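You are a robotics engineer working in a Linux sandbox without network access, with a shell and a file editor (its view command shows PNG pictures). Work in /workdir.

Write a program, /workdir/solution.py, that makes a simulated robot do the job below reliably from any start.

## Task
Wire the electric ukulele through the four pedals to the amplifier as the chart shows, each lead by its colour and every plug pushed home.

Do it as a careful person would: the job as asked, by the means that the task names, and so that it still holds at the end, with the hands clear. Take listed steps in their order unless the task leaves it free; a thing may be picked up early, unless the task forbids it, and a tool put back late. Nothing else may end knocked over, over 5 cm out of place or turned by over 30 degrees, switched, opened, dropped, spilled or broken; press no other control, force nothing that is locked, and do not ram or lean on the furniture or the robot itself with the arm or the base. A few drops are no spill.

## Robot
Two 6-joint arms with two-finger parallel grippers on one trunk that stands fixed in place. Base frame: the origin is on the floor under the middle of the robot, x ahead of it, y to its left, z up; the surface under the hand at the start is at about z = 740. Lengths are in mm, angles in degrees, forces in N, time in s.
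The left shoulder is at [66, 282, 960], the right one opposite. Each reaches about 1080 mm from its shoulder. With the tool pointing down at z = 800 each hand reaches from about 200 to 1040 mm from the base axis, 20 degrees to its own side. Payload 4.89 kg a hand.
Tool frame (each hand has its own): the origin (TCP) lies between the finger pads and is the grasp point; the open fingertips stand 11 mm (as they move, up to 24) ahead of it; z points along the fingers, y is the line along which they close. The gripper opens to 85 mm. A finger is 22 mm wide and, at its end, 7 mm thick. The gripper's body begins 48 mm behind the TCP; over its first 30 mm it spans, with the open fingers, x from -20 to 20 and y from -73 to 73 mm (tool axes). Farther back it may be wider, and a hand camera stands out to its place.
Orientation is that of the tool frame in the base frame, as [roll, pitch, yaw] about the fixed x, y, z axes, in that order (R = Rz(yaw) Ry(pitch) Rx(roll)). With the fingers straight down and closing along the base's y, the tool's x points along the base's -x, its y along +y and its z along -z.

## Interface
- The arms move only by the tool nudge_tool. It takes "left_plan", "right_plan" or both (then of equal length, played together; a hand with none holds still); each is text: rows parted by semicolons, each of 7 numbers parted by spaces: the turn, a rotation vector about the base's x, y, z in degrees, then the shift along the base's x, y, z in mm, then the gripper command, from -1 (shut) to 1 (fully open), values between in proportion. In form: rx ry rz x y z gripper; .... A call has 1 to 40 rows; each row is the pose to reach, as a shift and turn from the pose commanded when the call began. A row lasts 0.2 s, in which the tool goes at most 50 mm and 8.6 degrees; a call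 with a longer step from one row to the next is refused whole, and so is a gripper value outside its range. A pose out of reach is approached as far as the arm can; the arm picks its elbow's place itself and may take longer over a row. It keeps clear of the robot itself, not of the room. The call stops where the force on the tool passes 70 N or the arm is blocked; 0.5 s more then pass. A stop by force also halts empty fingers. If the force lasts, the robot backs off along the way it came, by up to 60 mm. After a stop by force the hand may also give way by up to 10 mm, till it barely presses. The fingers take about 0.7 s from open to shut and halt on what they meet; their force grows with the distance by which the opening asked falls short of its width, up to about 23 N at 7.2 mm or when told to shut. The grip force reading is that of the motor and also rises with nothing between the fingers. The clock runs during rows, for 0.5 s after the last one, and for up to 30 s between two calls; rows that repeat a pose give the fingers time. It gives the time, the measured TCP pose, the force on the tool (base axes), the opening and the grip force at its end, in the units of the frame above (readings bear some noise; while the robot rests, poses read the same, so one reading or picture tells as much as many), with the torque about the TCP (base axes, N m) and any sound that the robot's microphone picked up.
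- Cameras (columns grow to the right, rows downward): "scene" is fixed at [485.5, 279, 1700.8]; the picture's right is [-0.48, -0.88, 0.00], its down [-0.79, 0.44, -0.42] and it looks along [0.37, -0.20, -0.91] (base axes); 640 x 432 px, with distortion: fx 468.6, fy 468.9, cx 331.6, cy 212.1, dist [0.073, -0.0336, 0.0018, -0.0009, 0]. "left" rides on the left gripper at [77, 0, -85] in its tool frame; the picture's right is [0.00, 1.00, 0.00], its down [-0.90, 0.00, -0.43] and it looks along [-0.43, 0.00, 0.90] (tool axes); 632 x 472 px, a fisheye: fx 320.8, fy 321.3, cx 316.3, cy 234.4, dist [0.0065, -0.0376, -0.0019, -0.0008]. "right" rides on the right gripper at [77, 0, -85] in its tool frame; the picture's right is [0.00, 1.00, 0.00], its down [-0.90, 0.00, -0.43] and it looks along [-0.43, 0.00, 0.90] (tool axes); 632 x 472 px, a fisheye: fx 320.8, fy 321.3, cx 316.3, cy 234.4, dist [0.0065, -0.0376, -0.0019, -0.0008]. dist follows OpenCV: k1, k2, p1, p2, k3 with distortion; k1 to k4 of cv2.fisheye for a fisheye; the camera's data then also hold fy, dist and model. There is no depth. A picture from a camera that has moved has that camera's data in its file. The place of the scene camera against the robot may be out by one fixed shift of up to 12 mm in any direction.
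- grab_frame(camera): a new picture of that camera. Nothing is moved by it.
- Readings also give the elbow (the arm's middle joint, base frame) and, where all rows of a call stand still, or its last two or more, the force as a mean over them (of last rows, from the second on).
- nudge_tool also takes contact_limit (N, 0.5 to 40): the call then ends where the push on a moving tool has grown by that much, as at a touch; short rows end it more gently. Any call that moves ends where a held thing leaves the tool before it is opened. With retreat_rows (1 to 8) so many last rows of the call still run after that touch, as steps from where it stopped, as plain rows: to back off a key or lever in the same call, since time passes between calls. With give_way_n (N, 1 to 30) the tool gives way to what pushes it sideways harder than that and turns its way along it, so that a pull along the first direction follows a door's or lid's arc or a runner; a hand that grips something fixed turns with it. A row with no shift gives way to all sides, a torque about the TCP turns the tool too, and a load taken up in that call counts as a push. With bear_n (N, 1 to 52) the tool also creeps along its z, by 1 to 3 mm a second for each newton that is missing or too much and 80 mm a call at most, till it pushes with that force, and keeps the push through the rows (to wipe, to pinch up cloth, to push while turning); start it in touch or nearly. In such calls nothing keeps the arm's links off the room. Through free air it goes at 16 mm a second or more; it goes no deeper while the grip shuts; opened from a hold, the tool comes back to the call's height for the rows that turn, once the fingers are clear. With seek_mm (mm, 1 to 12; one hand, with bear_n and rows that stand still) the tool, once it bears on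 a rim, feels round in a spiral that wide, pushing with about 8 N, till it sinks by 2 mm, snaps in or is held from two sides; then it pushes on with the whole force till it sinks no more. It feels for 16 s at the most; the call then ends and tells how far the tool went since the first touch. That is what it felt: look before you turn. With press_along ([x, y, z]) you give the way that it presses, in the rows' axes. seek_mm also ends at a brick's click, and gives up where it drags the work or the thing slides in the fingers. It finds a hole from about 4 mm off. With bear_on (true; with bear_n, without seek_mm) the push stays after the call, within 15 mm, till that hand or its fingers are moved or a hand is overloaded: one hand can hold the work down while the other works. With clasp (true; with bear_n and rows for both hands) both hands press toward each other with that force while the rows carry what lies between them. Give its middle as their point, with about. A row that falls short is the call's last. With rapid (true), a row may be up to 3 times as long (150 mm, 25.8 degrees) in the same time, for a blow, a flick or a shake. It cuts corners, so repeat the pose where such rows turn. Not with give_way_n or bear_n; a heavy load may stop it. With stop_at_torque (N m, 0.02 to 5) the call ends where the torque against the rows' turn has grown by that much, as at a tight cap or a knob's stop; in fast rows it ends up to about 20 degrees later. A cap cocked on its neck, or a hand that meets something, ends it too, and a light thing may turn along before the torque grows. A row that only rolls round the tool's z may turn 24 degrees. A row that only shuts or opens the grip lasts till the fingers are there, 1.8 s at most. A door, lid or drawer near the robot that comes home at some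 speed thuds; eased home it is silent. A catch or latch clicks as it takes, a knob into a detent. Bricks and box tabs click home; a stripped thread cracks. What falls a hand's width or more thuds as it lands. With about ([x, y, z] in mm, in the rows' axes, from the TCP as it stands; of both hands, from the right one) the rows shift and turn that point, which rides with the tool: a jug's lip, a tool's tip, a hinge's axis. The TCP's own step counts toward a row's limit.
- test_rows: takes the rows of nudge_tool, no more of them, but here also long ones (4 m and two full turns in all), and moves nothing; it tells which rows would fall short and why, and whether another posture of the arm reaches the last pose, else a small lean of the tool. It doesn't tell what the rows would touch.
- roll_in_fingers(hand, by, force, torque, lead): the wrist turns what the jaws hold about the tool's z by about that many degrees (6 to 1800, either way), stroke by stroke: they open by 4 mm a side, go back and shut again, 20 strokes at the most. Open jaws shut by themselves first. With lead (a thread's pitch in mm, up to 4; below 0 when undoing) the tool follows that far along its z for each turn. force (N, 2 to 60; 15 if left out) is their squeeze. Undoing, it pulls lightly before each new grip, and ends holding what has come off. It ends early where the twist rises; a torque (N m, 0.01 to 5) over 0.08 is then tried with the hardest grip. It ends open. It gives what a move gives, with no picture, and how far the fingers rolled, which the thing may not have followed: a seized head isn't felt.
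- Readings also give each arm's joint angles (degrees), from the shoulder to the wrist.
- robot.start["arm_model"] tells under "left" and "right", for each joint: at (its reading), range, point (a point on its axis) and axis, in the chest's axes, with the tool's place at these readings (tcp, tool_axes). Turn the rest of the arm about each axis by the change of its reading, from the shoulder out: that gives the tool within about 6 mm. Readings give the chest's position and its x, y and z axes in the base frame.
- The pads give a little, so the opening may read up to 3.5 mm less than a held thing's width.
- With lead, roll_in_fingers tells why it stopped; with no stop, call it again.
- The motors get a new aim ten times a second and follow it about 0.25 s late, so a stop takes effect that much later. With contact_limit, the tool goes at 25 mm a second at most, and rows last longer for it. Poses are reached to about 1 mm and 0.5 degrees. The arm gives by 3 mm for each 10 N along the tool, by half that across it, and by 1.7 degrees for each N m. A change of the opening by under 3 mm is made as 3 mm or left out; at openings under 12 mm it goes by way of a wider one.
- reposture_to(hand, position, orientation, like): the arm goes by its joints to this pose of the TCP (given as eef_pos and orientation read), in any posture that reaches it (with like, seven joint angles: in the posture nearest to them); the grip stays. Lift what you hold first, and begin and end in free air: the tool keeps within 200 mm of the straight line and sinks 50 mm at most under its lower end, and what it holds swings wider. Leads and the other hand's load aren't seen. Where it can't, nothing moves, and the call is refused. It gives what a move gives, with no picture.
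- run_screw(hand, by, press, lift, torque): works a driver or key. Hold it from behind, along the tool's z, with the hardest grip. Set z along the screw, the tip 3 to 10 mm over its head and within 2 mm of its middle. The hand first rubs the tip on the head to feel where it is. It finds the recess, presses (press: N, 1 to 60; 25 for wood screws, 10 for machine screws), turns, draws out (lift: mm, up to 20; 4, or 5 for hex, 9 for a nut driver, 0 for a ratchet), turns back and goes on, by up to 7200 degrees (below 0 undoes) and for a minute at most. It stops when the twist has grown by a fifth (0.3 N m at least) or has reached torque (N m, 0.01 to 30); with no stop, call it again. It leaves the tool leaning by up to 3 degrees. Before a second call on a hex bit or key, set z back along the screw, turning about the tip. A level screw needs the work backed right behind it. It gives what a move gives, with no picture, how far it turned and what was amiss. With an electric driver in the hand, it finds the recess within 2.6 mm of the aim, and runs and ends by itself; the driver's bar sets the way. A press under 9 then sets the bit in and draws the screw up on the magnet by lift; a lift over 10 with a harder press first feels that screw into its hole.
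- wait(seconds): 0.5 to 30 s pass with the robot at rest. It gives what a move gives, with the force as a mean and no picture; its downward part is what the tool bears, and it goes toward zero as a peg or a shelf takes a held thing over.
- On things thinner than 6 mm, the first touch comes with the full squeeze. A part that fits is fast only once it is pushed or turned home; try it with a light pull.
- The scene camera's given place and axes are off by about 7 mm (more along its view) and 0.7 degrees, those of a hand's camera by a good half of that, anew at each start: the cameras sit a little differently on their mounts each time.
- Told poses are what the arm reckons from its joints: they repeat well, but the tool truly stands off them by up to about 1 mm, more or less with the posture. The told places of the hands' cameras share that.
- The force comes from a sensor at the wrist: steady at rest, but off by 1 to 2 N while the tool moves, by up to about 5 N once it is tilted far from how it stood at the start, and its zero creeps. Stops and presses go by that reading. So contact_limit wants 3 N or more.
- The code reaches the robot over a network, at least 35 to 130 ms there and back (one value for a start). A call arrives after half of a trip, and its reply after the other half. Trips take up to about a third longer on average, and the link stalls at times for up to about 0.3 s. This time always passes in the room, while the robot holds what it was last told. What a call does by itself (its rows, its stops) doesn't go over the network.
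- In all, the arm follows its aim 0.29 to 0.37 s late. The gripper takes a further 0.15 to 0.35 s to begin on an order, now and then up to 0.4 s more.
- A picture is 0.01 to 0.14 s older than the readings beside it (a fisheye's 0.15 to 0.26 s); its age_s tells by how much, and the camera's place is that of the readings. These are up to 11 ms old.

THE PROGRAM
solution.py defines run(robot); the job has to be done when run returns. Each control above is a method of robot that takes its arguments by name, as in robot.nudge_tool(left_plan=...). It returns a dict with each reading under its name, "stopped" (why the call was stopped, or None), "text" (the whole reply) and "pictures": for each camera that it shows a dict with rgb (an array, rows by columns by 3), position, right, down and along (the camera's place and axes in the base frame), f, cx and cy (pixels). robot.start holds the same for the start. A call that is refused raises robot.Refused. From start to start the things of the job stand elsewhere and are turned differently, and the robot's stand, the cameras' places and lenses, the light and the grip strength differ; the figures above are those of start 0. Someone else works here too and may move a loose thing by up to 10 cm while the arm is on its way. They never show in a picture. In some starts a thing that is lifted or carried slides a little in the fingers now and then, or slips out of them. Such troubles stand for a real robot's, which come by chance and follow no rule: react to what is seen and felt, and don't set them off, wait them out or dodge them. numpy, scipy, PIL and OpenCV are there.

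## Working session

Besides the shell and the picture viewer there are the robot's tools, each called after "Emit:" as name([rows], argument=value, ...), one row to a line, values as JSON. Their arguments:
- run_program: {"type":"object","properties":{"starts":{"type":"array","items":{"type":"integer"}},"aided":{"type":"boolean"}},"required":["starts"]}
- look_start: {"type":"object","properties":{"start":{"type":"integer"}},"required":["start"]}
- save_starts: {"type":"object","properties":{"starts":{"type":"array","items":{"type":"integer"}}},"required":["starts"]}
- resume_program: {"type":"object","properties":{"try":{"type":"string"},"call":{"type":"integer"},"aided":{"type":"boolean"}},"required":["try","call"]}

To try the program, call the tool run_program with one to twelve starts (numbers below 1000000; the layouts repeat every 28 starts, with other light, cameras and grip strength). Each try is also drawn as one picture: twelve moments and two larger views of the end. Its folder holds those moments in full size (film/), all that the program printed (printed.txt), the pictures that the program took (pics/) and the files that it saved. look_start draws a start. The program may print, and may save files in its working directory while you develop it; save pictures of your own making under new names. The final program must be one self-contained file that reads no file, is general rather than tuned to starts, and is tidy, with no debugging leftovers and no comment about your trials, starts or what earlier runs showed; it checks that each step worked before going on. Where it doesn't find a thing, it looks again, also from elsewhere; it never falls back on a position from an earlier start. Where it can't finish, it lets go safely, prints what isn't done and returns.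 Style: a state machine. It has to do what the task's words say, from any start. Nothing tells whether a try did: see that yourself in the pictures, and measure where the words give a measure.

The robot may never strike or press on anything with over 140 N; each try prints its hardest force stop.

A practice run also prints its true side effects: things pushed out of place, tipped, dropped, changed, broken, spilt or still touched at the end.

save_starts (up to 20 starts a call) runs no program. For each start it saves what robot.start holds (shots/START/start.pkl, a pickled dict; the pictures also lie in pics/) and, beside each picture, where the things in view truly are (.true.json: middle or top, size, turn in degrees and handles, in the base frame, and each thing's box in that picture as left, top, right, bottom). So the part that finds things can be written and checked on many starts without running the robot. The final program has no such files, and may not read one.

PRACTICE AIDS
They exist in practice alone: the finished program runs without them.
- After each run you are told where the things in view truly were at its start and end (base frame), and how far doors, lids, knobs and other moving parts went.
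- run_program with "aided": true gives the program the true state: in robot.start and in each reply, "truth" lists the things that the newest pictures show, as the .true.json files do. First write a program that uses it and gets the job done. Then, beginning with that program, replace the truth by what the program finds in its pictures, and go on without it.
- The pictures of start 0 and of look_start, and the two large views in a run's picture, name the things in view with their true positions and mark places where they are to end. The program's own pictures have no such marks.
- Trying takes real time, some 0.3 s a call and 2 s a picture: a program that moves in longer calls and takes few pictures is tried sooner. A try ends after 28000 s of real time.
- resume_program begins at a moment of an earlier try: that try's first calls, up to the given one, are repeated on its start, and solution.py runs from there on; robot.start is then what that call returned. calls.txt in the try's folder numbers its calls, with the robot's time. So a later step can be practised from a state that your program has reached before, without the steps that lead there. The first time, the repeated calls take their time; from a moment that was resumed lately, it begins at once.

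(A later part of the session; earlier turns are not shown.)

```bash
cd /workdir; cat src/30_sight.py
```

```text
# ------------------------------------------------------------------------------- colours, patterns

HUES = {"red": (1, 10), "orange": (30, 12), "yellow": (48, 9), "green": (128, 24),
        "teal": (180, 14), "blue": (218, 14), "purple": (267, 18)}


def ramp(value, low, high):
    return np.clip((value - low) / (high - low), 0, 1)


def tint(rgb, colour):
    """How much balanced colours (the table reads 100) look like the named one, from 0 to 1."""
    hue, saturation, value = np.moveaxis(cv2.cvtColor(rgb, cv2.COLOR_RGB2HSV), -1, 0)
    if colour == "white":
        return ramp(rgb.min(axis=-1), 90, 165) * ramp(saturation, 0.4, 0.25)
    if colour == "black":
        return ramp(value, 75, 45)
    middle, width = HUES[colour]
    off = np.abs((hue - middle + 180) % 360 - 180)
    return ramp(saturation, 0.22, 0.5) * ramp(off, width + 7, width) * ramp(value, 18, 32)


def grid(*axes):
    return np.stack(np.meshgrid(*axes, indexing="ij"), -1).astype(float)


def patch(middle, reach, step):
    """A level square of points round a middle."""
    span = np.arange(-reach, reach + step / 2, step)
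    return np.asarray(middle, float) + grid(span, span, [0])[:, :, 0]


def peaks(score, radius, floor):
    """Indices of the local maxima above a floor, the best first."""
    found = np.argwhere((score >= maximum_filter(score, 2 * radius + 1)) & (score > floor))
    return [tuple(i) for i in found[np.argsort(-score[tuple(found.T)])]]


def match(views, images, bright, dim, xs, ys, yaws):
    """Place (x, y, yaw) and contrast of the best fit of a pattern of bright and dim points."""
    points = np.vstack([bright, dim])

    def contrast(places, yaw):
        spots = places[:, None] + points @ turn(Z, yaw).T
        values = np.mean([view.sample(image, spots) for view, image in zip(views, images)], axis=0)
        high, low = values[:, :len(bright)], values[:, len(bright):]
        return high.mean(axis=1) - low.mean(axis=1) - 0.3 * (high.std(axis=1) + low.std(axis=1))

    steps = np.array([xs[1] - xs[0], ys[1] - ys[0], yaws[1] - yaws[0]], float)
    for _ in range(4):
        places = grid(xs, ys, [0]).reshape(-1, 3)
        scores = np.array([contrast(places, yaw) for yaw in yaws])
        i, j = np.unravel_index(scores.argmax(), scores.shape)
        best = np.r_[places[j, :2], yaws[i]]
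        steps /= 2
        xs, ys, yaws = best[:, None] + steps[:, None] * np.arange(-4, 5)
    return best, scores.max()


# ----------------------------------------------------------------------------------------- sockets

HOLE_RADIUS, RING_RADIUS, CLEAR_RADIUS = 3.4, 4.6, 8.5


def socket_marks(view, middle, reach, step=0.33):
    """Points on a level face that look like a socket, a dark hole in a ring; each with its score."""
    radius = norm(patch((0, 0, 0), step * round(CLEAR_RADIUS / step), step))
    inside = radius <= CLEAR_RADIUS
    shapes = [np.ones_like(radius)] + [ramp(radius, r - 0.9, r + 0.9) for r in (HOLE_RADIUS, RING_RADIUS)]
    basis, triangle = np.linalg.qr(np.stack([(shape * inside).ravel() for shape in shapes], -1))
    points = patch(middle, reach + CLEAR_RADIUS, step)
    value = view.sample(view.rgb.max(axis=-1), points)
    parts = np.stack([cv2.filter2D(value, -1, b.reshape(radius.shape)) for b in basis.T], -1)
    spread = cv2.filter2D(value * value, -1, inside.astype(float)) - parts[..., 0] ** 2
    rise = parts @ np.linalg.inv(triangle)[1]
    score = (parts[..., 1] ** 2 + parts[..., 2] ** 2) / (spread + 9 * inside.sum()) * (rise > 8)
    score[np.abs(points - middle).max(axis=-1) > reach] = 0
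    marks = []
    for i, j in peaks(score, round(4 / step), 0.35):
        near = np.s_[i - 2:i + 3, j - 2:j + 3]
        weight = np.maximum(score[near] - 0.9 * score[i, j], 0)[..., None]
        marks.append(((points[near] * weight).sum(axis=(0, 1)) / weight.sum(), score[i, j]))
    return marks


def face_tint(view, point, colour):
    """How much the face round a socket has the named colour."""
    ring = point + 7.5 * np.array([[heading(angle) for angle in range(0, 360, 20)]])
    return tint(view.sample(view.rgb, ring), colour).mean()


def adjust_cameras(rig, sightings, points):
    """Fits both cameras' mounts and the points to sightings (view, key, pixel); gives the points."""
    keys = list(points)
    views = list({id(view): view for view, _, _ in sightings}.values())
    guess = np.array([points[key] for key in keys])
    leeway = np.tile([3.0, 3.0, 8.0, 0.4, 0.4, 0.4], 2)

    def misfit(x):
        for view in views:
            view.remount(x[:12].reshape(2, 6)[HANDS.index(view.hand)])
        places = x[12:].reshape(-1, 3)
        errors = [(view.project(places[keys.index(key)]) - pixel) / 0.7 for view, key, pixel in sightings]
        return np.concatenate(errors + [x[:12] / leeway, (places - guess).ravel() / 10])

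    x = least_squares(misfit, np.r_[np.zeros(12), guess.ravel()], loss="soft_l1").x
    rig.mount = dict(zip(HANDS, x[:12].reshape(2, 6)))
    return dict(zip(keys, x[12:].reshape(-1, 3))), np.median(np.abs(misfit(x)))


# ------------------------------------------------------------------------------------------ pedals

PEDALS = ("white", "purple", "orange", "teal")
PEDAL_FACE_Z, PEDAL_SIZE, SOCKET_SPACING = 791.5, (90.0, 100.0, 62.0), 56.0


def find_pedal(views, colour):
    """The two sockets of the pedal of that colour, the left one first."""
    face = grid([-10, 20, 35], [-42, 0, 42], [PEDAL_FACE_Z]).reshape(-1, 3)
    rim = np.vstack([grid(*axes, [PEDAL_FACE_Z]).reshape(-1, 3)
                     for axes in (([-58, 58], [-35, 0, 35]), ([-25, 25], [-70, 70]))])
    fits = []
    for view in views:
        place, score = match([view], [cv2.blur(tint(view.rgb, colour), (5, 5))], face, rim,
                             np.arange(600, 840, 8), np.arange(-480, 480, 8), np.arange(-20, 21, 10))
        fits.append((score - abs(place[1] - view.eye.p[1]) / 1000, view, place))
    for _, view, place in sorted(fits, key=lambda fit: -fit[0]):
        marks = [(point, score) for point, score in socket_marks(view, np.r_[place[:2], PEDAL_FACE_Z], 60, 0.5)
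                 if face_tint(view, point, colour) > 0.4]
        pairs = [(s + t, a, b) for (a, s), (b, t) in itertools.permutations(marks, 2)
                 if abs(norm(a - b) - SOCKET_SPACING) < 3 and a[1] - b[1] > 0.8 * SOCKET_SPACING]
        if pairs:
            return max(pairs, key=lambda pair: pair[0])[1:]
    raise Setback(f"the {colour} pedal is not seen")


def word_width(views, socket):
    """How wide the word under a pedal's socket is; IN is narrower than OUT."""
    across = np.arange(-17, 17.1, 0.5)
    area = socket + grid(np.arange(-22, -13, 0.5), across, [0])[:, :, 0]
    view = min(views, key=lambda view: norm(view.project(socket) - view.centre + [0, 60]))
    plain = view.sample(view.rgb, patch(socket + 9 * X, 2, 1)).mean(axis=(0, 1))
    ink = norm(view.sample(view.rgb, area) - plain).max(axis=0)
    return np.ptp(across[ink > 0.6 * ink.max()])


# ------------------------------------------------------------------------------ ukulele, amplifier

UKULELE, AMPLIFIER = "red", "black"
UKULELE_FACE_Z, AMP_FACE_Z, AMP_SIZE, AMP_SOCKET = 776.5, 840.0, (108.0, 126.0, 112.0), (34.5, 33.0, 0.0)


def find_ukulele(view):
    """The socket in the ukulele's red body."""
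    middle = view.at_height(view.centre, UKULELE_FACE_Z)
    points = patch(middle, 240, 4)
    body = cv2.blur(tint(view.sample(view.rgb, points), UKULELE), (15, 15)) > 0.8
    if body.sum() > 100:
        for point, score in socket_marks(view, np.median(points[body], axis=0), 130, 0.5):
            if score > 0.75 and face_tint(view, point, UKULELE) > 0.7:
                return point
    raise Setback("the ukulele's socket is not seen")


def find_amplifier(view):
    """The amplifier's socket and box, found by its pale knobs and lettering on the dark top."""
    pale = np.vstack([grid([-41, -35], [-37, -31, -3, 3, 31, 37], [AMP_FACE_Z + 11]).reshape(-1, 3),
                      grid([-7], [-17, -10, 8, 22], [AMP_FACE_Z]).reshape(-1, 3), [(14, 32, AMP_FACE_Z)]])
    dark = np.vstack([grid([-38], [-53, -17, 17, 53] * 2, [AMP_FACE_Z + 6]).reshape(-1, 3),
                      grid([15, 30, 44], [-48, -20, 8, 52], [AMP_FACE_Z]).reshape(-1, 3),
                      grid([-10], [-48, 48], [AMP_FACE_Z]).reshape(-1, 3)])
    paleness = cv2.blur(ramp(view.rgb.min(axis=-1), 45, 140) + ramp(view.rgb.max(axis=-1), 45, 170), (5, 5)) / 2
    x, y, _ = view.at_height(view.centre, AMP_FACE_Z)
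    place, score = match([view], [paleness], pale, dark, x + np.arange(-150, 180, 5), y + np.arange(-200, 200, 5),
                         np.arange(-72, 73, 8))
    box = Box.standing(place, place[2], AMP_SIZE, TABLE_Z)
    marks = socket_marks(view, np.r_[box.pose.out(AMP_SOCKET)[:2], AMP_FACE_Z], 7)
    if score < 0.55 or not marks:
        raise Setback("the amplifier's socket is not seen")
    return marks[0][0], box


# ------------------------------------------------------------------------------------------- chart

LEAD_COLOURS = ("red", "yellow", "green", "blue", "white")
CHART_LEAN, CHART_SIZE = 30.0, (420.0, 310.0)
CHART_ROWS, CHART_COLUMN = 38.0 + 48.0 * np.arange(4, -1, -1), 129.0


def on_chart(across, up):
    """Points on the chart, which faces -x and has the middle of its foot at the origin."""
    flat = grid(across, up).reshape(-1, 2)
    return flat[:, :1] * Y + flat[:, 1:] * (sin(CHART_LEAN) * X + cos(CHART_LEAN) * Z) + TABLE_Z * Z


def read_chart(views):
    """The chart's rows as (device out, lead, device in), devices by their colour, and the chart's box."""
    labels = on_chart([side * CHART_COLUMN + d for side in (-1, 1) for d in (-60, 60)],
                      np.r_[CHART_ROWS - 11, CHART_ROWS + 11])
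    paper = np.vstack([on_chart([-160, -100, 100, 160], np.r_[CHART_ROWS + 24, CHART_ROWS[-1] - 26]),
                       on_chart([-203, 203], CHART_ROWS), on_chart([-53, 53], CHART_ROWS + 15)])
    inks = [1 - view.rgb.min(axis=-1) / cv2.dilate(view.rgb.max(axis=-1) + 1, np.ones((25, 25))) for view in views]
    place, _ = match(views, [cv2.blur(ink, (3, 3)) for ink in inks], labels, paper,
                     np.arange(900, 1260, 7), np.arange(-350, 350, 10), np.arange(-40, 41, 4))
    frame = Pose(np.r_[place[:2], 0], turn(Z, place[2]))

    def colours(view, across, up):
        return view.sample(view.rgb, (frame.p + on_chart(across, up) @ frame.R.T)[None])

    def column(middle, width, height, names):
        likeness = np.zeros((len(CHART_ROWS), len(names)))
        for view, (row, up) in itertools.product(views, enumerate(CHART_ROWS)):
            cell = colours(view, middle + np.linspace(-width, width, 25), up + np.linspace(-height, height, 7))
            cell *= 170 / (np.median(colours(view, [-53, -45, 45, 53], up + np.array([-16, 16])), axis=1) + 1)
            likeness[row] += [0.2 if name == "white" else tint(cell, name).mean() for name in names]
        if sorted(likeness.argmax(axis=1)) != list(range(len(names))):
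            raise Setback("the chart cannot be read")
        return [names[i] for i in likeness.argmax(axis=1)]

    rows = zip(column(CHART_COLUMN, 60, 14, (UKULELE,) + PEDALS), column(0, 45, 4, LEAD_COLOURS),
               column(-CHART_COLUMN, 60, 14, (AMPLIFIER,) + PEDALS))
    middle = frame.out(on_chart([0], [CHART_SIZE[1] / 2])[0])
    return list(rows), Box(Pose(middle, frame.R @ turn(Y, CHART_LEAN)), np.r_[3, CHART_SIZE] / 2)
```

```bash
cd /workdir; cat src/40_plugs.py src/50_plan.py
```

```text
# ------------------------------------------------------------------------------------------- plugs

BARREL_RADIUS, BARREL_HALF, PIN_RADIUS, PIN_LENGTH, BOOT_LENGTH = 7.0, 14.0, 3.0, 30.0, 10.0


@dataclass
class Plug:
    """The middle of a plug's barrel and the direction of its pin."""
    centre: np.ndarray
    axis: np.ndarray

    @property
    def tip(self):
        return self.centre + (BARREL_HALF + PIN_LENGTH) * self.axis

    def out_of(self, pose):
        return Plug(pose.out(self.centre), pose.R @ self.axis)

    def into(self, pose):
        return Plug(pose.into(self.centre), self.axis @ pose.R)


def holding(held, plug, azimuth):
    """The tool pose that puts a held plug (tool frame) where plug is, with the wrist toward an azimuth."""
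    def frame(axis, side):
        side = normal_part(side, axis)
        return np.stack([axis, side, np.cross(axis, side)], -1)

    R = frame(plug.axis, heading(azimuth)) @ frame(held.axis, -Z).T
    return Pose(plug.centre - R @ held.centre, R)


def outline_model():
    """Rows of a plug's outline: along, across, depth seen from behind and from the front, normal, weight."""
    rows = []
    for side in (-1, 1):
        rows += [(along, side * BARREL_RADIUS, 0, 0, 0, side, 1.0) for along in np.linspace(-12, 12, 9)]
        rows += [(along, side * PIN_RADIUS, 0, 0, 0, side, 0.7) for along in np.linspace(21, 40, 6)]
        rows += [(along, side * across, 0, 0, 0, side, 1.0) for along, across in ((-18, 3.6), (-20, 3.3), (-22, 3.0))]
        for across in (1.5, 3.5, 5.0):
            depth = np.sqrt(6.7 ** 2 - across ** 2)
            rows.append((BARREL_HALF, side * across, -depth, depth, 1, 0, 1.5))
        rows += [(-BARREL_HALF, side * 5.2, 4.2, -4.2, -1, 0, 1.5), (-BARREL_HALF, side * 1.5, -3.7, -6.5, -1, 0, 1.5)]
    rows += [(-BARREL_HALF - BOOT_LENGTH, 0, -2, -2.5, -1, 0, 1.0), (BARREL_HALF + PIN_LENGTH, 0, 0, 0, 1, 0, 1.0)]
    return np.array(rows)


OUTLINE = outline_model()
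BARREL_SPOTS = grid([-7, 0, 7], [-3.5, 0, 3.5], [0]).reshape(-1, 3)
BOOT_SPOTS = np.array([(-17, 0, 0), (-19, -1.5, 0), (-19, 1.5, 0), (-21, 0, 0)], float)


class PlugFit:
    """Fits the outline of a plug of one colour to several pictures."""

    def __init__(self, views, colour):
        self.views, self.layers = views, []
        for view in views:
            rgb = cv2.GaussianBlur(view.rgb, (0, 0), 0.7)
            paint = tint(np.minimum(rgb * 1.7, 255), colour) if colour == "white" else tint(rgb, colour)
            boot = ramp(rgb.max(axis=-1), 85, 40)
            self.layers.append((np.sqrt(rgb + 10), paint.astype(np.float32), boot))

    def evidence(self, centres, axes, spread):
        """For each view and each trial plug: how sharp its outline is, how well barrel and boot are coloured."""
        found = []
        for view, (shade, paint, boot) in zip(self.views, self.layers):
            ray = centres - view.eye.p
            across = unit(np.cross(axes, ray))
            basis = np.stack([axes, across, np.cross(across, axes)], -2)
            depth = np.where(dot(axes, ray)[:, None] > 0, OUTLINE[:, 2], OUTLINE[:, 3])
            edge = centres[:, None] + OUTLINE[:, :2] @ basis[:, :2] + depth[..., None] * basis[:, 2:]
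            step = OUTLINE[:, 4:6] @ basis[:, :2] * np.maximum(spread, norm(ray) / view.focal[0])[:, None, None]
            jump = norm(view.sample(shade, edge + step) - view.sample(shade, edge - step))
            sharp = (jump / (jump + 2.5)) @ OUTLINE[:, 6] / OUTLINE[:, 6].sum()
            barrel = centres[:, None] + BARREL_SPOTS @ basis
            mottled = norm(np.diff(view.sample(shade, barrel).reshape(-1, 3, 3, 3), axis=1)).mean(axis=(1, 2))
            found.append((sharp, view.sample(paint, barrel).mean(axis=1) * ramp(mottled, 4, 1.5),
                          view.sample(boot, centres[:, None] + BOOT_SPOTS @ basis).mean(axis=1)))
        return np.array(found)

    def score(self, centres, axes, spread):
        sharp, painted, dark = self.evidence(centres, axes, spread).mean(axis=0)
        return sharp + (0.4 * painted + 0.3 * dark) * min(spread, 1)

    def refine(self, plug, spreads, cost=lambda centres, axes: 0):
        """Climbs to the best fit nearby, with an ever narrower look at the outline."""
        random = np.random.default_rng(0)
        centre, axis = plug.centre, plug.axis
        for spread in spreads:
            centres = centre + random.normal(size=(160, 3)) * spread
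            axes = unit(axis + random.normal(size=(160, 3)) * spread / 20)
            best = np.argsort(cost(centres, axes) - self.score(centres, axes, spread))[:12]
            centre, axis = centres[best].mean(axis=0), unit(axes[best].mean(axis=0))
        return Plug(centre, axis)

    def quality(self, plug):
        """The three kinds of evidence for one plug, as means over the views."""
        return self.evidence(plug.centre[None], plug.axis[None], 0.8).mean(axis=0)[:, 0]

    def best(self, centres, axes, count, cost):
        """The best fits that start from well separated trial plugs, each with its quality."""
        scores = np.concatenate([self.score(centres[i:i + 2000], axes[i:i + 2000], 2.0)
                                 for i in range(0, len(centres), 2000)] or [[]])
        fits = []
        while len(fits) < count and (scores > 0.5).any():
            i = scores.argmax()
            plug = self.refine(Plug(centres[i], axes[i]), COARSE + FINE, cost)
            fits.append((plug, self.quality(plug)))
            scores[norm(centres - centres[i]) < 11] = 0
        return sorted(fits, key=lambda fit: -fit[1] @ [1, 0.4, 0.3])


COARSE = (2.0, 2.0, 1.5, 1.5, 1.0, 1.0)
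FINE = (0.7, 0.7, 0.5, 0.5, 0.35, 0.35, 0.25, 0.25)


def find_lying(views, colour, middle, reach, height=TABLE_Z):
    """The plugs of a colour that lie on a level, within reach of a middle."""
    level = height + BARREL_RADIUS
    points = patch(np.r_[middle[:2], level], reach, 2.5)
    paint = cv2.blur(np.mean([tint(view.sample(view.rgb, points), colour) for view in views], axis=0), (3, 3))
    lumps = paint - cv2.morphologyEx(paint, cv2.MORPH_OPEN, np.ones((15, 15)))
    seeds = points[(lumps > 0.3) & (lumps > 0.8 * maximum_filter(lumps, 7))]
    directions = np.array([heading(angle) for angle in range(0, 360, 12)])

    def cost(centres, axes):
        return (np.maximum(level - centres[:, 2], 0) + np.abs(centres[:, 2] - level) / 10) / 30 + axes[:, 2] ** 2 / 2

    fits = PlugFit(views, colour).best(np.repeat(seeds, len(directions), 0), np.tile(directions, (len(seeds), 1)), 6, cost)
    return fits


def find_hanging(views, colour, around):
    """The plug that hangs, pin down, somewhere around a point."""
    fit = PlugFit(views, colour)
    span = np.arange(-100, 100, 2.5)
    boots = around + grid(span, span, np.arange(-30, 110, 2.5)).reshape(len(span) ** 2, -1, 3)
    dark = np.min([view.sample(cv2.blur(layers[2], (3, 3)), boots) for view, layers in zip(views, fit.layers)], axis=0)
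    centres = boots[dark > 0.6] - (BARREL_HALF + BOOT_LENGTH / 2) * Z
    if len(centres):
        painted = np.min([view.sample(layers[1], centres[:, None][:30000]) for view, layers in zip(views, fit.layers)], axis=0)
        centres = centres[:30000][painted[:, 0] > 0.3]
    fits = fit.best(centres, np.tile(-Z, (len(centres), 1)), 6, lambda centres, axes: (1 + axes[:, 2]) / 2)
    return fits
# ---------------------------------------------------------------------------------------- planning

HOME = {hand: Pose(np.array([600.0, SIDE[hand] * 400, 1080]), DOWN) for hand in HANDS}


def facing(target, R, distance):
    """The tool pose with frame R whose camera has the target a little above its picture's middle."""
    return Pose(target - R @ (np.array([77, 0, -85]) + distance * unit([-0.25, 0, 0.97])), R)


class Planner:
    """Knows what is in the way, and moves the arms round it."""

    def __init__(self, rig):
        self.rig = rig
        self.solid = {"table": Box.standing((1000, 0), 0, (820, 2000, 40), TABLE_Z - 40)}
        self.cables = {}

    def clearance(self, hand, poses, opening=None, pads=True, cables=True, beside=None):
        """For each of a stack of poses, the gap to the nearest thing; far below zero where out of reach."""
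        rig, other = self.rig, OTHER[hand]
        centres, radii = rig.arms[hand].balls(poses, rig.opening(hand) if opening is None else opening)
        if not pads:
            centres, radii = centres[:, PAD_BALLS:], radii[PAD_BALLS:]
        boxes = list(self.solid.values()) + (list(self.cables.values()) if cables else [])
        gaps = [(box.distance(centres) - radii).min(axis=-1) for box in boxes]
        others, other_radii = rig.arms[other].balls(beside or rig.aim[other], rig.opening(other))
        between = norm(centres[:, :, None] - others[..., None, :, :]) - radii[:, None] - other_radii
        gaps.append(between.min(axis=(1, 2)) - 10)
        return np.where(rig.arms[hand].joints(poses)[1] > 0, np.min(gaps, axis=0), -1000)

    def gap(self, hand, path, **options):
        """The least clearance along a path, which the joints must be able to follow without a jump."""
        joints = self.rig.arms[hand].joints(path)[0]
        smooth = np.abs(np.diff(joints, axis=0)).max(initial=0) < 25
        return self.clearance(hand, path, **options).min() if smooth else -1000

    def route(self, hand, goal):
        """A free way for an empty hand: the direct one if there is, else one over higher or nearer poses."""
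        arm, start = self.rig.arms[hand], self.rig.aim[hand]
        ends = self.clearance(hand, Pose.stack([start, goal]))
        if ends[1] < 0:
            return None
        away = np.array([-60, SIDE[hand] * 60, 60])
        exits, entries = ([pose.shifted(60 * Z), pose.backed(70), pose.shifted(away), pose.shifted(2 * away)]
                          for pose in (start, goal))
        options = [[]] + [[via] for via in exits + entries + [HOME[hand]]]
        options += [[a, b] for a, b in zip(exits, entries)] + [[a, HOME[hand], b] for a in exits for b in entries]
        for vias in options:
            stops = [start] + vias + [goal]
            if (arm.joints(Pose.stack(stops[1:]))[1] > 0).all():
                path = Pose.joined([arm.swing(a, b) for a, b in zip(stops, stops[1:])])
                needed = np.minimum(ends[0] - 3 + 0.2 * norm(path.p - start.p), ends[1] - 3 + 0.2 * norm(path.p - goal.p))
                gaps = self.clearance(hand, path)
                if ((gaps > np.minimum(needed, 20)) | (gaps < -900) & (ends[0] < -900)).all():
                    return path
        return None

    def travel(self, hand, goal):
        if norm(goal.p - self.rig.aim[hand].p) + turn_between(goal.R, self.rig.aim[hand].R) < 1:
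            return
        path = self.route(hand, goal)
        if path is None:
            raise Setback(f"the {hand} hand has no free way")
        stopped = self.rig.follow({hand: path})
        if stopped:
            raise Setback(stopped)

    def in_step(self, stages):
        """Straight paths for both hands through stages, each a pose for every hand, and their least clearance."""
        stages = [self.rig.aim] + stages
        legs = [straight([a[hand] for hand in HANDS], [b[hand] for hand in HANDS]) for a, b in zip(stages, stages[1:])]
        paths = {hand: Pose.joined([leg[i] for leg in legs]) for i, hand in enumerate(HANDS)}
        return paths, min(self.gap(hand, paths[hand], beside=paths[OTHER[hand]], cables=False, pads=False)
                          for hand in HANDS)

    def carry(self, choices, pace=25.0):
        """Moves both hands in step by the first roomy enough of several series of stages."""
        plans = []
        for stages in choices:
            plans.append(self.in_step(stages))
            if plans[-1][1] > 12:
                break
        paths, gap = max(plans, key=lambda plan: plan[1])
        if gap < 0:
            raise Setback("the hands have no free way together")
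        stopped = self.rig.follow(paths, pace)
        if stopped:
            raise Setback(stopped)
```

```bash
cd /workdir; cat src/60_job.py; cat dev/stub.py dev/hooks.py dev/mk.sh dev/views.py dev/sv.py
```

```text
# ----------------------------------------------------------------------------------------- the job

GRASP = Plug(np.array([4.0, 0.0, 16.5]), np.array([cos(50), 0.0, sin(50)]))
HANG_Z, HANG_DROP, HANG_OFFSET = 920.0, 342.0, 66.0
TAKE_AZIMUTH = 140.0


@dataclass
class Socket:
    device: str
    point: np.ndarray
    filled: bool = False


@dataclass
class Lead:
    colour: str
    sockets: dict
    setbacks: int = 0

    @property
    def wired(self):
        return all(socket.filled for socket in self.sockets.values())


class Job:
    """The state machine: each state is a method that does one step and returns the next state."""

    def __init__(self, robot):
        self.rig = Rig(robot)
        self.plan = Planner(self.rig)
        self.leads, self.lead = [], None
        self.held = dict.fromkeys(HANDS)
        self.ready = dict.fromkeys(HANDS, False)
        self.station = None

    def run(self):
        state = self.survey
        while state:
            try:
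                state = state()
            except Setback as setback:
                state = self.recover(setback)

    def recover(self, setback):
        print("setback:", setback)
        return None

    # -- looking

    def views_from(self, hand, poses):
        """Pictures from those of the poses that the hand can get to."""
        for pose in poses:
            if self.plan.route(hand, pose) is not None:
                self.plan.travel(hand, pose)
                yield self.rig.look(hand)

    def search(self, hand, poses, find):
        """Looks from one pose after another until find succeeds on the pictures so far."""
        views, failure = [], Setback(f"the {hand} hand has no place to look from")
        for view in self.views_from(hand, poses):
            views.append(view)
            try:
                return find(views)
            except Setback as setback:
                failure = setback
        raise failure

    def survey(self):
        rig, plan = self.rig, self.plan
        overviews, chart_views = [], []
        for hand in HANDS:
            plan.travel(OTHER[hand], HOME[OTHER[hand]])
            plan.travel(hand, Pose(np.array([760.0, SIDE[hand] * 130, 1020]), DOWN))
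            view = rig.look(hand)
            table = view.sample(view.raw, patch((860, SIDE[hand] * 90, TABLE_Z), 110, 5))
            rig.gain[hand] = 100 / np.median(table, axis=(0, 1))
            view.rebalance(rig.gain[hand])
            overviews.append(view)
            chart_views += self.views_from(hand, [Pose(np.array([720.0, SIDE[hand] * 100, 1020]), leaning(180, 55))])
        points = {(colour, i): point for colour in PEDALS for i, point in enumerate(find_pedal(overviews, colour))}
        middle = np.mean(list(points.values()), axis=0)
        views = list(overviews)
        for hand in HANDS[::-1]:
            plan.travel(OTHER[hand], HOME[OTHER[hand]])
            side = SIDE[hand]
            target = middle + side * 60 * Y
            views += self.views_from(hand, [facing(target, leaning(azimuth, lean), 230) for azimuth, lean in (
                (180, 0), (180 + side * 70, 0), (180 + side * 35, 25), (180, 35), (side * 125, 35), (side * 110, 0))])
        sightings = []
        for view, (key, point) in itertools.product(views, points.items()):
            if norm(view.eye.p - point) < 380 and unit(view.eye.p - point)[2] > 0.55:
                marks = [mark for mark, _ in socket_marks(view, point, 10) if face_tint(view, mark, key[0]) > 0.3]
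                sightings += [(view, key, view.project(mark)) for mark in marks[:1]]
        points, _ = adjust_cameras(rig, sightings, points)
        for view in chart_views:
            view.remount(rig.mount[view.hand])
        rows, plan.solid["chart"] = read_chart(chart_views)
        inputs, outputs = {}, {}
        for colour in PEDALS:
            left, right = points[colour, 0], points[colour, 1]
            inputs[colour], outputs[colour] = sorted((left, right), key=lambda point: word_width(views, point))
            yaw = angle_of(right[0] - left[0], left[1] - right[1])
            plan.solid[colour] = Box.standing((left + right) / 2 - 29 * heading(yaw), yaw, PEDAL_SIZE, TABLE_Z)
        outputs[UKULELE] = self.locate(UKULELE, middle + 330 * Y)
        inputs[AMPLIFIER] = self.locate(AMPLIFIER, middle - 330 * Y)
        for source, colour, sink in rows:
            ends = sorted([Socket(source, outputs[source]), Socket(sink, inputs[sink])], key=lambda end: -end.point[1])
            self.leads.append(Lead(colour, dict(zip(HANDS, ends))))
        self.station = np.array([min(middle[0] + 115, 860), 0, HANG_Z])
        return self.choose

    def locate(self, device, near):
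        """Finds the socket of the ukulele or the amplifier, which stand loose, and notes the room they take."""
        hand = "left" if near[1] > 0 else "right"
        level = np.r_[near[:2], 810.0]
        poses = [facing(level + shift, leaning(azimuth, 0), 280) for shift, azimuth in (
            (0, 180), (70 * X, 160), (SIDE[hand] * 120 * Y, 200), (-70 * X, 180), (-SIDE[hand] * 100 * Y, 180))]
        if device == AMPLIFIER:
            point, self.plan.solid[device] = self.search(hand, poses, lambda views: find_amplifier(views[-1]))
        else:
            point = self.search(hand, poses, lambda views: find_ukulele(views[-1]))
            self.plan.solid[device] = Box.standing(point + [70, 55, 0], 0, (270, 180, 46), TABLE_Z)
        return point

    # -- deciding

    def choose(self):
        """Takes on the lead that will lie across the fewest empty sockets."""
        empty = [socket.point[1] for lead in self.leads for socket in lead.sockets.values() if not socket.filled]

        def crossed(lead):
            return sum(lead.sockets["right"].point[1] < y < lead.sockets["left"].point[1] for y in empty)

        waiting = [lead for lead in self.leads if not lead.wired]
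        if not waiting:
            return self.finish
        self.lead = min(waiting, key=crossed)
        return self.decide

    def decide(self):
        """Picks the step that follows from what is held and what is plugged in."""
        if self.lead.wired:
            return self.choose
        for hand in HANDS:
            if self.held[hand] and not 9 < self.rig.opening(hand) < 17:
                self.held[hand], self.ready[hand] = None, False
        holders = [hand for hand in HANDS if self.held[hand]]
        seated = [hand for hand in HANDS if self.lead.sockets[hand].filled]
        if seated:
            return self.insert if self.ready[OTHER[seated[0]]] else self.unplug
        if len(holders) == 2:
            return self.insert if all(self.ready.values()) else self.dangle
        return self.take if holders else self.pick_up

    # -- getting both plugs into the hands

    def pick_up(self):
        """Picks the lead up by the barrel of either plug."""
        rig, plan = self.rig, self.plan
        plugs = []
        for hand in HANDS:
            plan.travel(OTHER[hand], HOME[OTHER[hand]])
            rig.asked[hand] = FULL_OPENING
            views = list(self.views_from(hand, [facing(np.array([850, SIDE[hand] * 130, TABLE_Z]), leaning(180, 15), 330)]))
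            plugs += find_lying(views, self.lead.colour)
            if plugs:
                break
        options = []
        for plug, hand, lean in itertools.product(plugs, HANDS, (0, -12, 12, 24, 36)):
            R = leaning(angle_of(plug.axis[1], plug.axis[0]), lean)
            foot = np.r_[plug.centre[:2], plug.centre[2] - BARREL_RADIUS + 2]
            pose = Pose(foot - FINGERTIP * R[:, 2] + FINGER_HALF_WIDTH * sin(abs(lean)) * Z, R)
            way = straight([pose], [pose.shifted(110 * Z)])[0]
            firm, soft = (plan.gap(hand, way, opening=28, pads=False, cables=cables, beside=HOME[OTHER[hand]]) for cables in (False, True))
            if firm > 4:
                options.append((min(firm, 15) + min(soft, 10) / 2 - abs(lean) / 4 + SIDE[hand] * plug.centre[1] / 50, hand, pose, plug))
        _, hand, pose, plug = max(options, key=lambda option: option[0])
        plan.travel(OTHER[hand], HOME[OTHER[hand]])
        rig.asked[hand] = 28
        plan.travel(hand, pose.shifted(110 * Z))
        rig.line(hand, pose.shifted(25 * Z))
        rig.line(hand, pose, pace=5, guard=8)
        self.held[hand] = plug.into(rig.measured(hand))
        rig.grip(hand, 0)
        rig.line(hand, pose.shifted(110 * Z), pace=12)
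        return self.decide

    def aloft(self, hand, over=None):
        """The pose from which the other plug of the held lead hangs at the station, or over another point."""
        over = self.station if over is None else over
        R = turn(Z, -SIDE[hand] * 35) @ turn(X, -SIDE[hand] * 90) @ leaning(180, 90)
        held = self.held[hand]
        return Pose(np.r_[over[:2], HANG_Z + HANG_DROP] - R @ (held.centre - HANG_OFFSET * held.axis), R)

    def raise_lead(self, hand):
        rig, plan = self.rig, self.plan
        start, goal = rig.aim[hand], self.aloft(hand)
        if norm(start.p - goal.p) < 10:
            return
        plan.travel(OTHER[hand], HOME[OTHER[hand]])
        above = self.aloft(hand, np.array([self.station[0], np.clip(start.p[1], -250, 250)]))
        arm = rig.arms[hand]
        path = Pose.joined([arm.swing(start, above.shifted(-200 * Z)), straight([above.shifted(-200 * Z)], [above])[0], straight([above], [goal])[0]])
        print('raise gap', plan.gap(hand, path))
        stopped = rig.follow({hand: path}, pace=15)
        if stopped:
            raise Setback(stopped)

    def take(self):
        """Lets the free plug hang from one hand and takes it with the other, ready to be pushed in."""
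        rig, plan = self.rig, self.plan
        holder = "left" if self.held["left"] else "right"
        hand = OTHER[holder]
        self.raise_lead(holder)
        side = SIDE[hand]
        rig.asked[hand] = 60
        poses = [facing(self.station, leaning(side * azimuth, lean), distance) for azimuth, lean, distance in (
            (100, 35, 230), (170, 35, 230), (135, 35, 230))]
        rig.wait(5)
        views = list(self.views_from(hand, poses))
        print('views', len(views))
        plug = find_hanging(views, self.lead.colour, self.station)
        pose = holding(GRASP, plug, side * TAKE_AZIMUTH)
        rig.asked[hand] = 40
        plan.travel(hand, pose.backed(70))
        plug = find_hanging([rig.look(hand)], self.lead.colour, self.station)
        pose = holding(GRASP, plug, side * TAKE_AZIMUTH)
        rig.line(hand, pose.backed(25), pace=15)
        rig.look(hand)
        rig.line(hand, pose, pace=10)
        plug = find_hanging([rig.look(hand)], self.lead.colour, self.station)
        self.held[hand], self.ready[hand] = plug.into(rig.measured(hand)), True
        rig.grip(hand, 0)
        rig.look(hand)
        return self.decide

    def upright(self, hand, centre, azimuth=None):
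        held = self.held[hand] if self.ready[hand] else GRASP
        return holding(held, Plug(centre, -Z), SIDE[hand] * TAKE_AZIMUTH if azimuth is None else azimuth)

    def midway(self, hand, spread):
        low, high = self.upright(hand, self.station), self.aloft(hand)
        way = straight([low], [high])[0]
        return Pose(self.station + [-30, SIDE[hand] * spread, 190], way.R[len(way.R) // 2])

    def dangle(self):
        """Lets go of a plug that is not held well, so that it hangs from the other hand."""
        rig = self.rig
        hand = "right" if self.ready["left"] else "left"
        holder = OTHER[hand]
        low = self.upright(hand, self.station + 50 * heading(SIDE[hand] * TAKE_AZIMUTH) + 40 * Z)
        last = {hand: low, holder: self.aloft(holder)}
        self.plan.carry([{h: self.midway(h, spread) for h in HANDS}, last] for spread in (110, 130))
        self.held[hand], self.ready[hand] = None, False
        rig.grip(hand, 40)
        rig.line(hand, low.backed(80))
        return self.decide

    # -- plugging in

    def approach_azimuth(self, hand, socket):
        """The side on which the wrist has most room while the hand pushes a plug into a socket."""
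        scores = {}
        for azimuth in SIDE[hand] * np.arange(110, 211, 10):
            seated = self.upright(hand, socket.point + BARREL_HALF * Z, azimuth)
            way = straight([seated], [seated.shifted(130 * Z)])[0]
            firm, soft = (self.plan.gap(hand, way, opening=28, pads=False, cables=cables, beside=HOME[OTHER[hand]].shifted(-200 * X))
                          for cables in (False, True))
            scores[azimuth] = 3 * min(firm, 10) + min(soft, 8) - abs(abs(azimuth) - 155) / 10
        return max(scores, key=scores.get)

    def insert(self):
        rig, plan = self.rig, self.plan
        sockets = self.lead.sockets
        hand = next(hand for hand in sorted(HANDS, key=lambda hand: sockets[hand].point[2]) if not sockets[hand].filled)
        other, socket = OTHER[hand], sockets[hand]
        azimuth = self.approach_azimuth(hand, socket)

        def over(height):
            return self.upright(hand, socket.point + (BARREL_HALF + PIN_LENGTH + height) * Z, azimuth)

        if self.held[other]:
            middle = (socket.point + sockets[other].point) / 2
            aside = socket.point + SIDE[other] * 200 * Y
            aside[2] = max(socket.point[2], sockets[other].point[2])
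            pair = {h: self.upright(h, self.station + [0, SIDE[h] * 100, 90]) for h in HANDS}
            stages = [pair]
            top = max(HANDS, key=lambda h: rig.aim[h].p[2])
            if rig.aim[top].p[2] > HANG_Z + 250:
                stages.insert(0, {top: self.midway(top, 110), OTHER[top]: pair[OTHER[top]].shifted(-40 * Z)})
            plan.carry(stages + [{hand: over(130), other: self.upright(other, aside + 165 * Z, SIDE[other] * a)}] for a in (140, 120, 160))
            rig.look(hand)
            a = angle_of(rig.aim[other].R[1, 0], rig.aim[other].R[0, 0])
            plan.carry([[{hand: over(20), other: self.upright(other, aside + 95 * Z, a)}]])
        else:
            plan.carry([[{hand: over(50), other: rig.aim[other]}]])
            rig.look(hand)
            rig.line(hand, over(20))
        rig.look(hand)
        rig.line(hand, over(4), pace=8)
        rig.look(hand)
        rig.stay(hand, 4, bear_n=24, seek_mm=4, press_along=[0, 0, -1])
        depth = socket.point[2] - self.held[hand].out_of(rig.measured(hand)).tip[2]
        print(self.lead.colour, hand, azimuth, 'depth', depth.round(1), rig.reading.get("heard"), (rig.measured(hand).p - over(-30).p).round(1))
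        rig.look(hand)
        if depth < PIN_LENGTH - 2.5:
            raise Setback("not home")
        socket.filled = True
        self.held[hand], self.ready[hand] = None, False
        rig.grip(hand, 28)
        rig.line(hand, rig.aim[hand].backed(50), pace=10)
        rig.line(hand, rig.aim[hand].shifted([-30, 0, 70]))
        key = (self.lead.colour, hand)
        plan.solid[key] = Box.standing(socket.point, 0, (14, 14, 42), socket.point[2])
        plan.travel(hand, HOME[hand])
        plan.cables[key] = Box.standing(socket.point - SIDE[hand] * 20 * Y, 0, (30, 60, 75), socket.point[2])
        if self.lead.wired:
            middle = (socket.point + sockets[other].point) / 2
            list(self.views_from(hand, [facing(middle, leaning(180, 0), 260), facing(middle, leaning(180, 35), 260)]))
        return self.decide

    def unplug(self):
        raise Setback("unplug")

    def finish(self):
        for hand in HANDS:
            self.plan.travel(hand, HOME[hand])
        return None


def run(robot):
    Job(robot).run()
def true_plugs(view, colour):
    return [t for t in view.truth if t['name'] == colour + ' plug']
def find_lying(views, colour):
    out = []
    for t in true_plugs(views[-1], colour):
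        a = heading(t['yaw'] - 90); a = a if a[0] < 0 else -a
        out.append(Plug(np.array(t['centre']) - 11 * a, a))
    return out
def find_hanging(views, colour, near):
    t = min((t for v in views[::-1] for t in true_plugs(v, colour)), key=lambda t: round(t['centre'][2], -2))
    print('   true hanging', t['centre'], t['tilt'])
    return Plug(np.array(t['centre']) + 11 * Z, -Z)
import pickle, time, os, traceback
DEV = dict(calls=0, views=[], state='', t0=time.time())
class Counted:
    def __init__(s, r): s._r = r; s.start = r.start; s.Refused = r.Refused
    def __getattr__(s, n):
        f = getattr(s._r, n)
        def g(**k):
            DEV['calls'] += 1
            r = f(**k); DEV['last'] = r
            if r.get('time') is not None: DEV['time'] = r['time']
            if r.get('stopped') or r.get('heard'): print(f"   [{DEV['calls']}] {r.get('heard','')} {r.get('stopped')}"[:200])
            return r
        return g
_look = Rig.look
def look(self, hand):
    v = _look(self, hand); v.truth = DEV['last'].get('truth')
    d = {k: x for k, x in vars(v).items() if k != 'rgb'}; d.update({k: (d[k].p, d[k].R) for k in ('tool', 'told', 'eye')})
    job = DEV['job']
    d.update(state=DEV['state'], call=DEV['calls'], gain=self.gain[hand], colour=job.lead and job.lead.colour,
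             held={h: p and (p.centre, p.axis) for h, p in job.held.items()}, other=(lambda P: (P.p, P.R))(self.measured(OTHER[hand])))
    os.makedirs('v', exist_ok=True); pickle.dump(d, open(f"v/{DEV['calls']:04d}.pkl", 'wb'))
    return v
Rig.look = look
class _P(pickle.Pickler):
    def persistent_id(s, o):
        if isinstance(o, Counted): return 'robot'
        if isinstance(o, type) and o.__name__ in globals() and globals()[o.__name__] is o: return o.__name__
def _save(job, name):
    rd = job.rig.reading; job.rig.reading = {k: v for k, v in rd.items() if k != 'pictures'}
    os.makedirs('s', exist_ok=True)
    try: _P(open(f"s/{DEV['calls']:04d}_{name}.pkl", 'wb')).dump((job, name, DEV['calls']))
    except Exception as e: print('nosave', e)
    job.rig.reading = rd
def _wrap(name):
    f = getattr(Job, name)
    def g(self, *a):
        DEV['state'] = name; DEV['job'] = self
        if name not in ('decide',):
            print(f"[{DEV['calls']}] t={DEV.get('time',0):.0f} real={time.time()-DEV['t0']:.0f} {name} {self.lead.colour if self.lead else ''} {a[0] if a else ''}", flush=True)
            if not a: _save(self, name)
        return f(self, *a)
    g.__name__ = name
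    setattr(Job, name, g)
for _n in STATES if 'STATES' in globals() else 'survey calibrate read_wiring choose decide pick_up take dangle insert unplug inspect finish recover give_up'.split():
    if hasattr(Job, _n): _wrap(_n)
def run(robot):
    r = Counted(robot)
    if 'RESUME' in globals():
        class U(pickle.Unpickler):
            def persistent_load(s, i): return r if i == 'robot' else globals()[i]
        job, name, DEV['calls'] = U(open(RESUME, 'rb')).load()
        job.rig.reading = robot.start; DEV['job'] = job
        if 'PATCH' in globals(): PATCH(job)
        first = getattr(job, name); job.survey = lambda: (job.__dict__.pop('survey'), first)[1]
    else: job = Job(r)
    DEV['job'] = job
    try: job.run()
    except Exception: traceback.print_exc(); print(traceback.format_exc())
    print('END calls', DEV['calls'], 'time', DEV.get('time'), 'real', round(time.time() - DEV['t0']))
#!/bin/bash
# mk.sh extra.py... : concatenates src and extras into solution.py
cd /workdir
python3 - "$@" <<'PY'
import sys,glob
parts=[open(f).read().strip('\n') for f in sorted(glob.glob('src/*.py'))+sys.argv[1:]]
open('solution.py','w').write('\n\n\n'.join(parts)+'\n')
PY
python3 -m py_compile solution.py
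import pickle,glob,numpy as np,cv2
src=''.join(open(f).read()+'\n\n' for f in sorted(glob.glob('/workdir/src/*.py')))
exec(compile(src,'sol','exec'),globals())
def mkview(d):
    v=View.__new__(View); v.__dict__.update(d)
    for k in('tool','told','eye'): setattr(v,k,Pose(*d[k]))
    v.rebalance(np.ones(3)); return v
def loadviews(f):
    D=pickle.load(open(f,'rb')); return [mkview(d) for d in D['views']],D['truth']
def bgr(a): return np.ascontiguousarray(np.clip(a,0,255).astype(np.uint8)[:,:,::-1])
from mont import mont
def top(v,x0,x1,y0,y1,z,k,img=None):
    xs=np.arange(x1,x0,-1/k); ys=np.arange(y1,y0,-1/k)
    P=np.stack(np.broadcast_arrays(xs[:,None],ys[None,:],z),-1)
    return v.sample(v.rgb if img is None else img,P)
SETS=[f'../runs/009_start{s}/views.pkl' for s in (28,34,39,43)]+[f'../runs/011_start{s}/views.pkl' for s in (10,12,13,26)]
def balanced(f):
    V,T=loadviews(f); g={}
    for h,i in (('left',2),('right',12)):
        t=top(V[i],770,950,-300 if h=='right' else -100,300 if h=='left' else 100,740,0.5,V[i].raw).reshape(-1,3)
        g[h]=100/np.median(t,axis=0)
    for v in V: v.rebalance(g[v.hand])
    return V,T
class FakeRig: pass
def calibrated(f,verbose=False,use=None):
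    V,T=balanced(f); pts={}
    for c in PEDALS:
        a,b=find_pedal([V[2],V[12]],c); pts[c,0]=a; pts[c,1]=b
    S=[]
    for i,v in enumerate(V):
        if use and i not in use: continue
        for k,p in pts.items():
            d=v.eye.p-p; 
            if norm(d)>380 or unit(d)[2]<0.55: continue
            m=[x for x in socket_marks(v,p,10) if face_tint(v,x[0],k[0])>0.3]
            if m: S.append((v,k,v.project(m[0][0])))
    rig=FakeRig(); P,res=adjust_cameras(rig,S,pts)
    for v in V: v.remount(rig.mount[v.hand])
    if verbose:
        e=np.array([v.project(P[k])-px for v,k,px in S])
        print(f,len(S),'res',round(res,2),'rms',np.sqrt((e**2).mean()).round(2),'max',np.abs(e).max().round(1)); print('  ',{h:m.round(2).tolist() for h,m in rig.mount.items()}); print('  ',np.array(list(P.values())).round(1).tolist())
    return V,T,P,rig
def cal(f):
    V,T=balanced(f); m,P=pickle.load(open('/tmp/cal.pkl','rb'))[f]
    for v in V: v.remount(m[v.hand])
    return V,T,P
def tri(obs):
    A=np.zeros((3,3));b=np.zeros(3)
    for c,uv in obs:
        d=c.ray(uv); Q=np.eye(3)-np.outer(d,d); A+=Q;b+=Q@c.eye.p
    p=np.linalg.solve(A,b); return p,[np.round(c.project(p)-uv,1).tolist() for c,uv in obs]
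def loadv(f):
    d=pickle.load(open(f,'rb')); v=mkview(d); v.rebalance(d['gain']); return v
def runviews(run,lo=0,hi=9999):
    import os
    return [loadv(f) for f in sorted(glob.glob(f'/workdir/runs/{run}/v/*.pkl')) if lo<=int(os.path.basename(f)[:4])<=hi]
def show(V,out='/tmp/a.png',cols=3,scale=1.0,crop=None):
    ims=[]
    for v in V:
        im=bgr(v.rgb*1.15)
        if crop: im=np.ascontiguousarray(im[crop[1]:crop[3],crop[0]:crop[2]])
        cv2.putText(im,f'{v.call} {v.hand[0]} {v.state}',(4,16),0,0.55,(0,255,255),1); ims.append(im)
    mont(ims,out,cols,scale)
import sys
from views import *
a=sys.argv
V=runviews(a[1],int(a[2]),int(a[3])); print([v.call for v in V])
show(V,cols=int(a[4]) if len(a)>4 else 4,scale=float(a[5]) if len(a)>5 else 0.75,crop=tuple(map(int,a[6].split(','))) if len(a)>6 else None)
```

```bash
cd /workdir; ls runs; ls runs/012_start3; cat /tmp/t6.py
```

```text
003_start3
004_start3
005_start3
006_start3
007_start3
008_start3
009_start28
009_start34
009_start39
009_start43
010_start3
011_start10
011_start12
011_start13
011_start26
012_start3
calls.txt
film
film.png
pics
printed.txt
s
solution.py
v
from views import *
import time
def truths(T,c):
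    out=[]
    for t in T:
        if t['name']==c+' plug':
            a=heading(t['yaw']-90); a=a if a[0]<0 else -a; out.append(Plug(np.array(t['centre'])-10*a,a))
    return out
G=[];B=[]
for f in SETS:
    V,T,P=cal(f); t0=time.time()
    for c in LEAD_COLOURS:
        tr=truths(T,c)
        for vs in ([V[2]],[V[12]],[V[2],V[12]]):
            fits=find_lying(vs,c,np.array([880,0]),380)
            for p,q in fits:
                t=min(tr,key=lambda t:norm(t.centre-p.centre)); e=norm((t.centre-p.centre)[:2]); a=np.degrees(np.arccos(np.clip(t.axis@p.axis,-1,1)))
                (G if e<5 and a<25 else B).append((len(vs),c,e,a,*q,f[-12:-10],p.centre.round().tolist()))
    print(time.time()-t0)
for n in (1,2):
    g=np.array([x[2:7] for x in G if x[0]==n]); print(n,len(g),np.percentile(g,[0,5,50,95,100],axis=0).round(2))
    for x in sorted([x for x in B if x[0]==n],key=lambda x:-(x[4]+0.4*x[5]+0.3*x[6]))[:12]: print(x[1],np.round(x[2:7],2),x[7:])
```

View /workdir/start0/pics/000_scene.png

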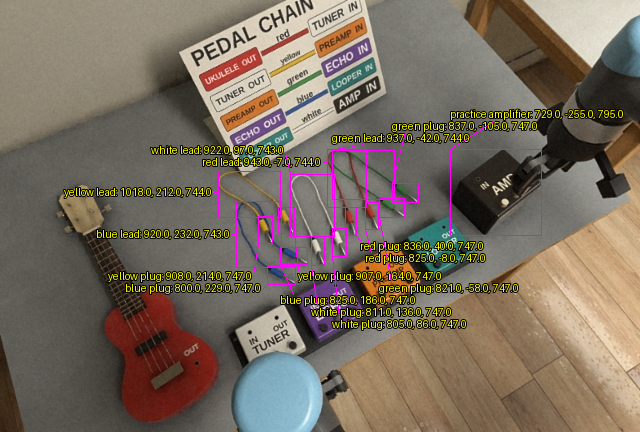

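```bash
cd /workdir; cat runs/012_start3/printed.txt | head -50; cd dev; python3 sv.py 012_start3 44 110 5 0.6
```

```text
[0] t=0 real=0 survey  
[39] t=62 real=57 choose  
[39] t=62 real=57 pick_up red 
[47] t=81 real=73 take red 
raise gap 104.05465769991017
views 2
   true hanging [836.0, -7.0, 903.0] 2
   true hanging [836.0, -7.0, 903.0] 2
   true hanging [836.0, -7.0, 903.0] 2
[62] t=113 real=126 dangle red 
[65] t=124 real=146 take red 
views 2
   true hanging [837.0, 61.0, 964.0] 9
   true hanging [829.0, 63.0, 964.0] 8
   true hanging [830.0, 65.0, 964.0] 8
[78] t=142 real=190 insert red 
red left 150 depth 1.5 None [ 5.5  1.4 28.5]
[86] t=172 real=254 recover red not home
setback: not home
END calls 86 time 171.6 real 254
[52, 54, 56, 58, 60, 62, 68, 70, 72, 74, 76, 78, 80, 82, 84, 86]
```

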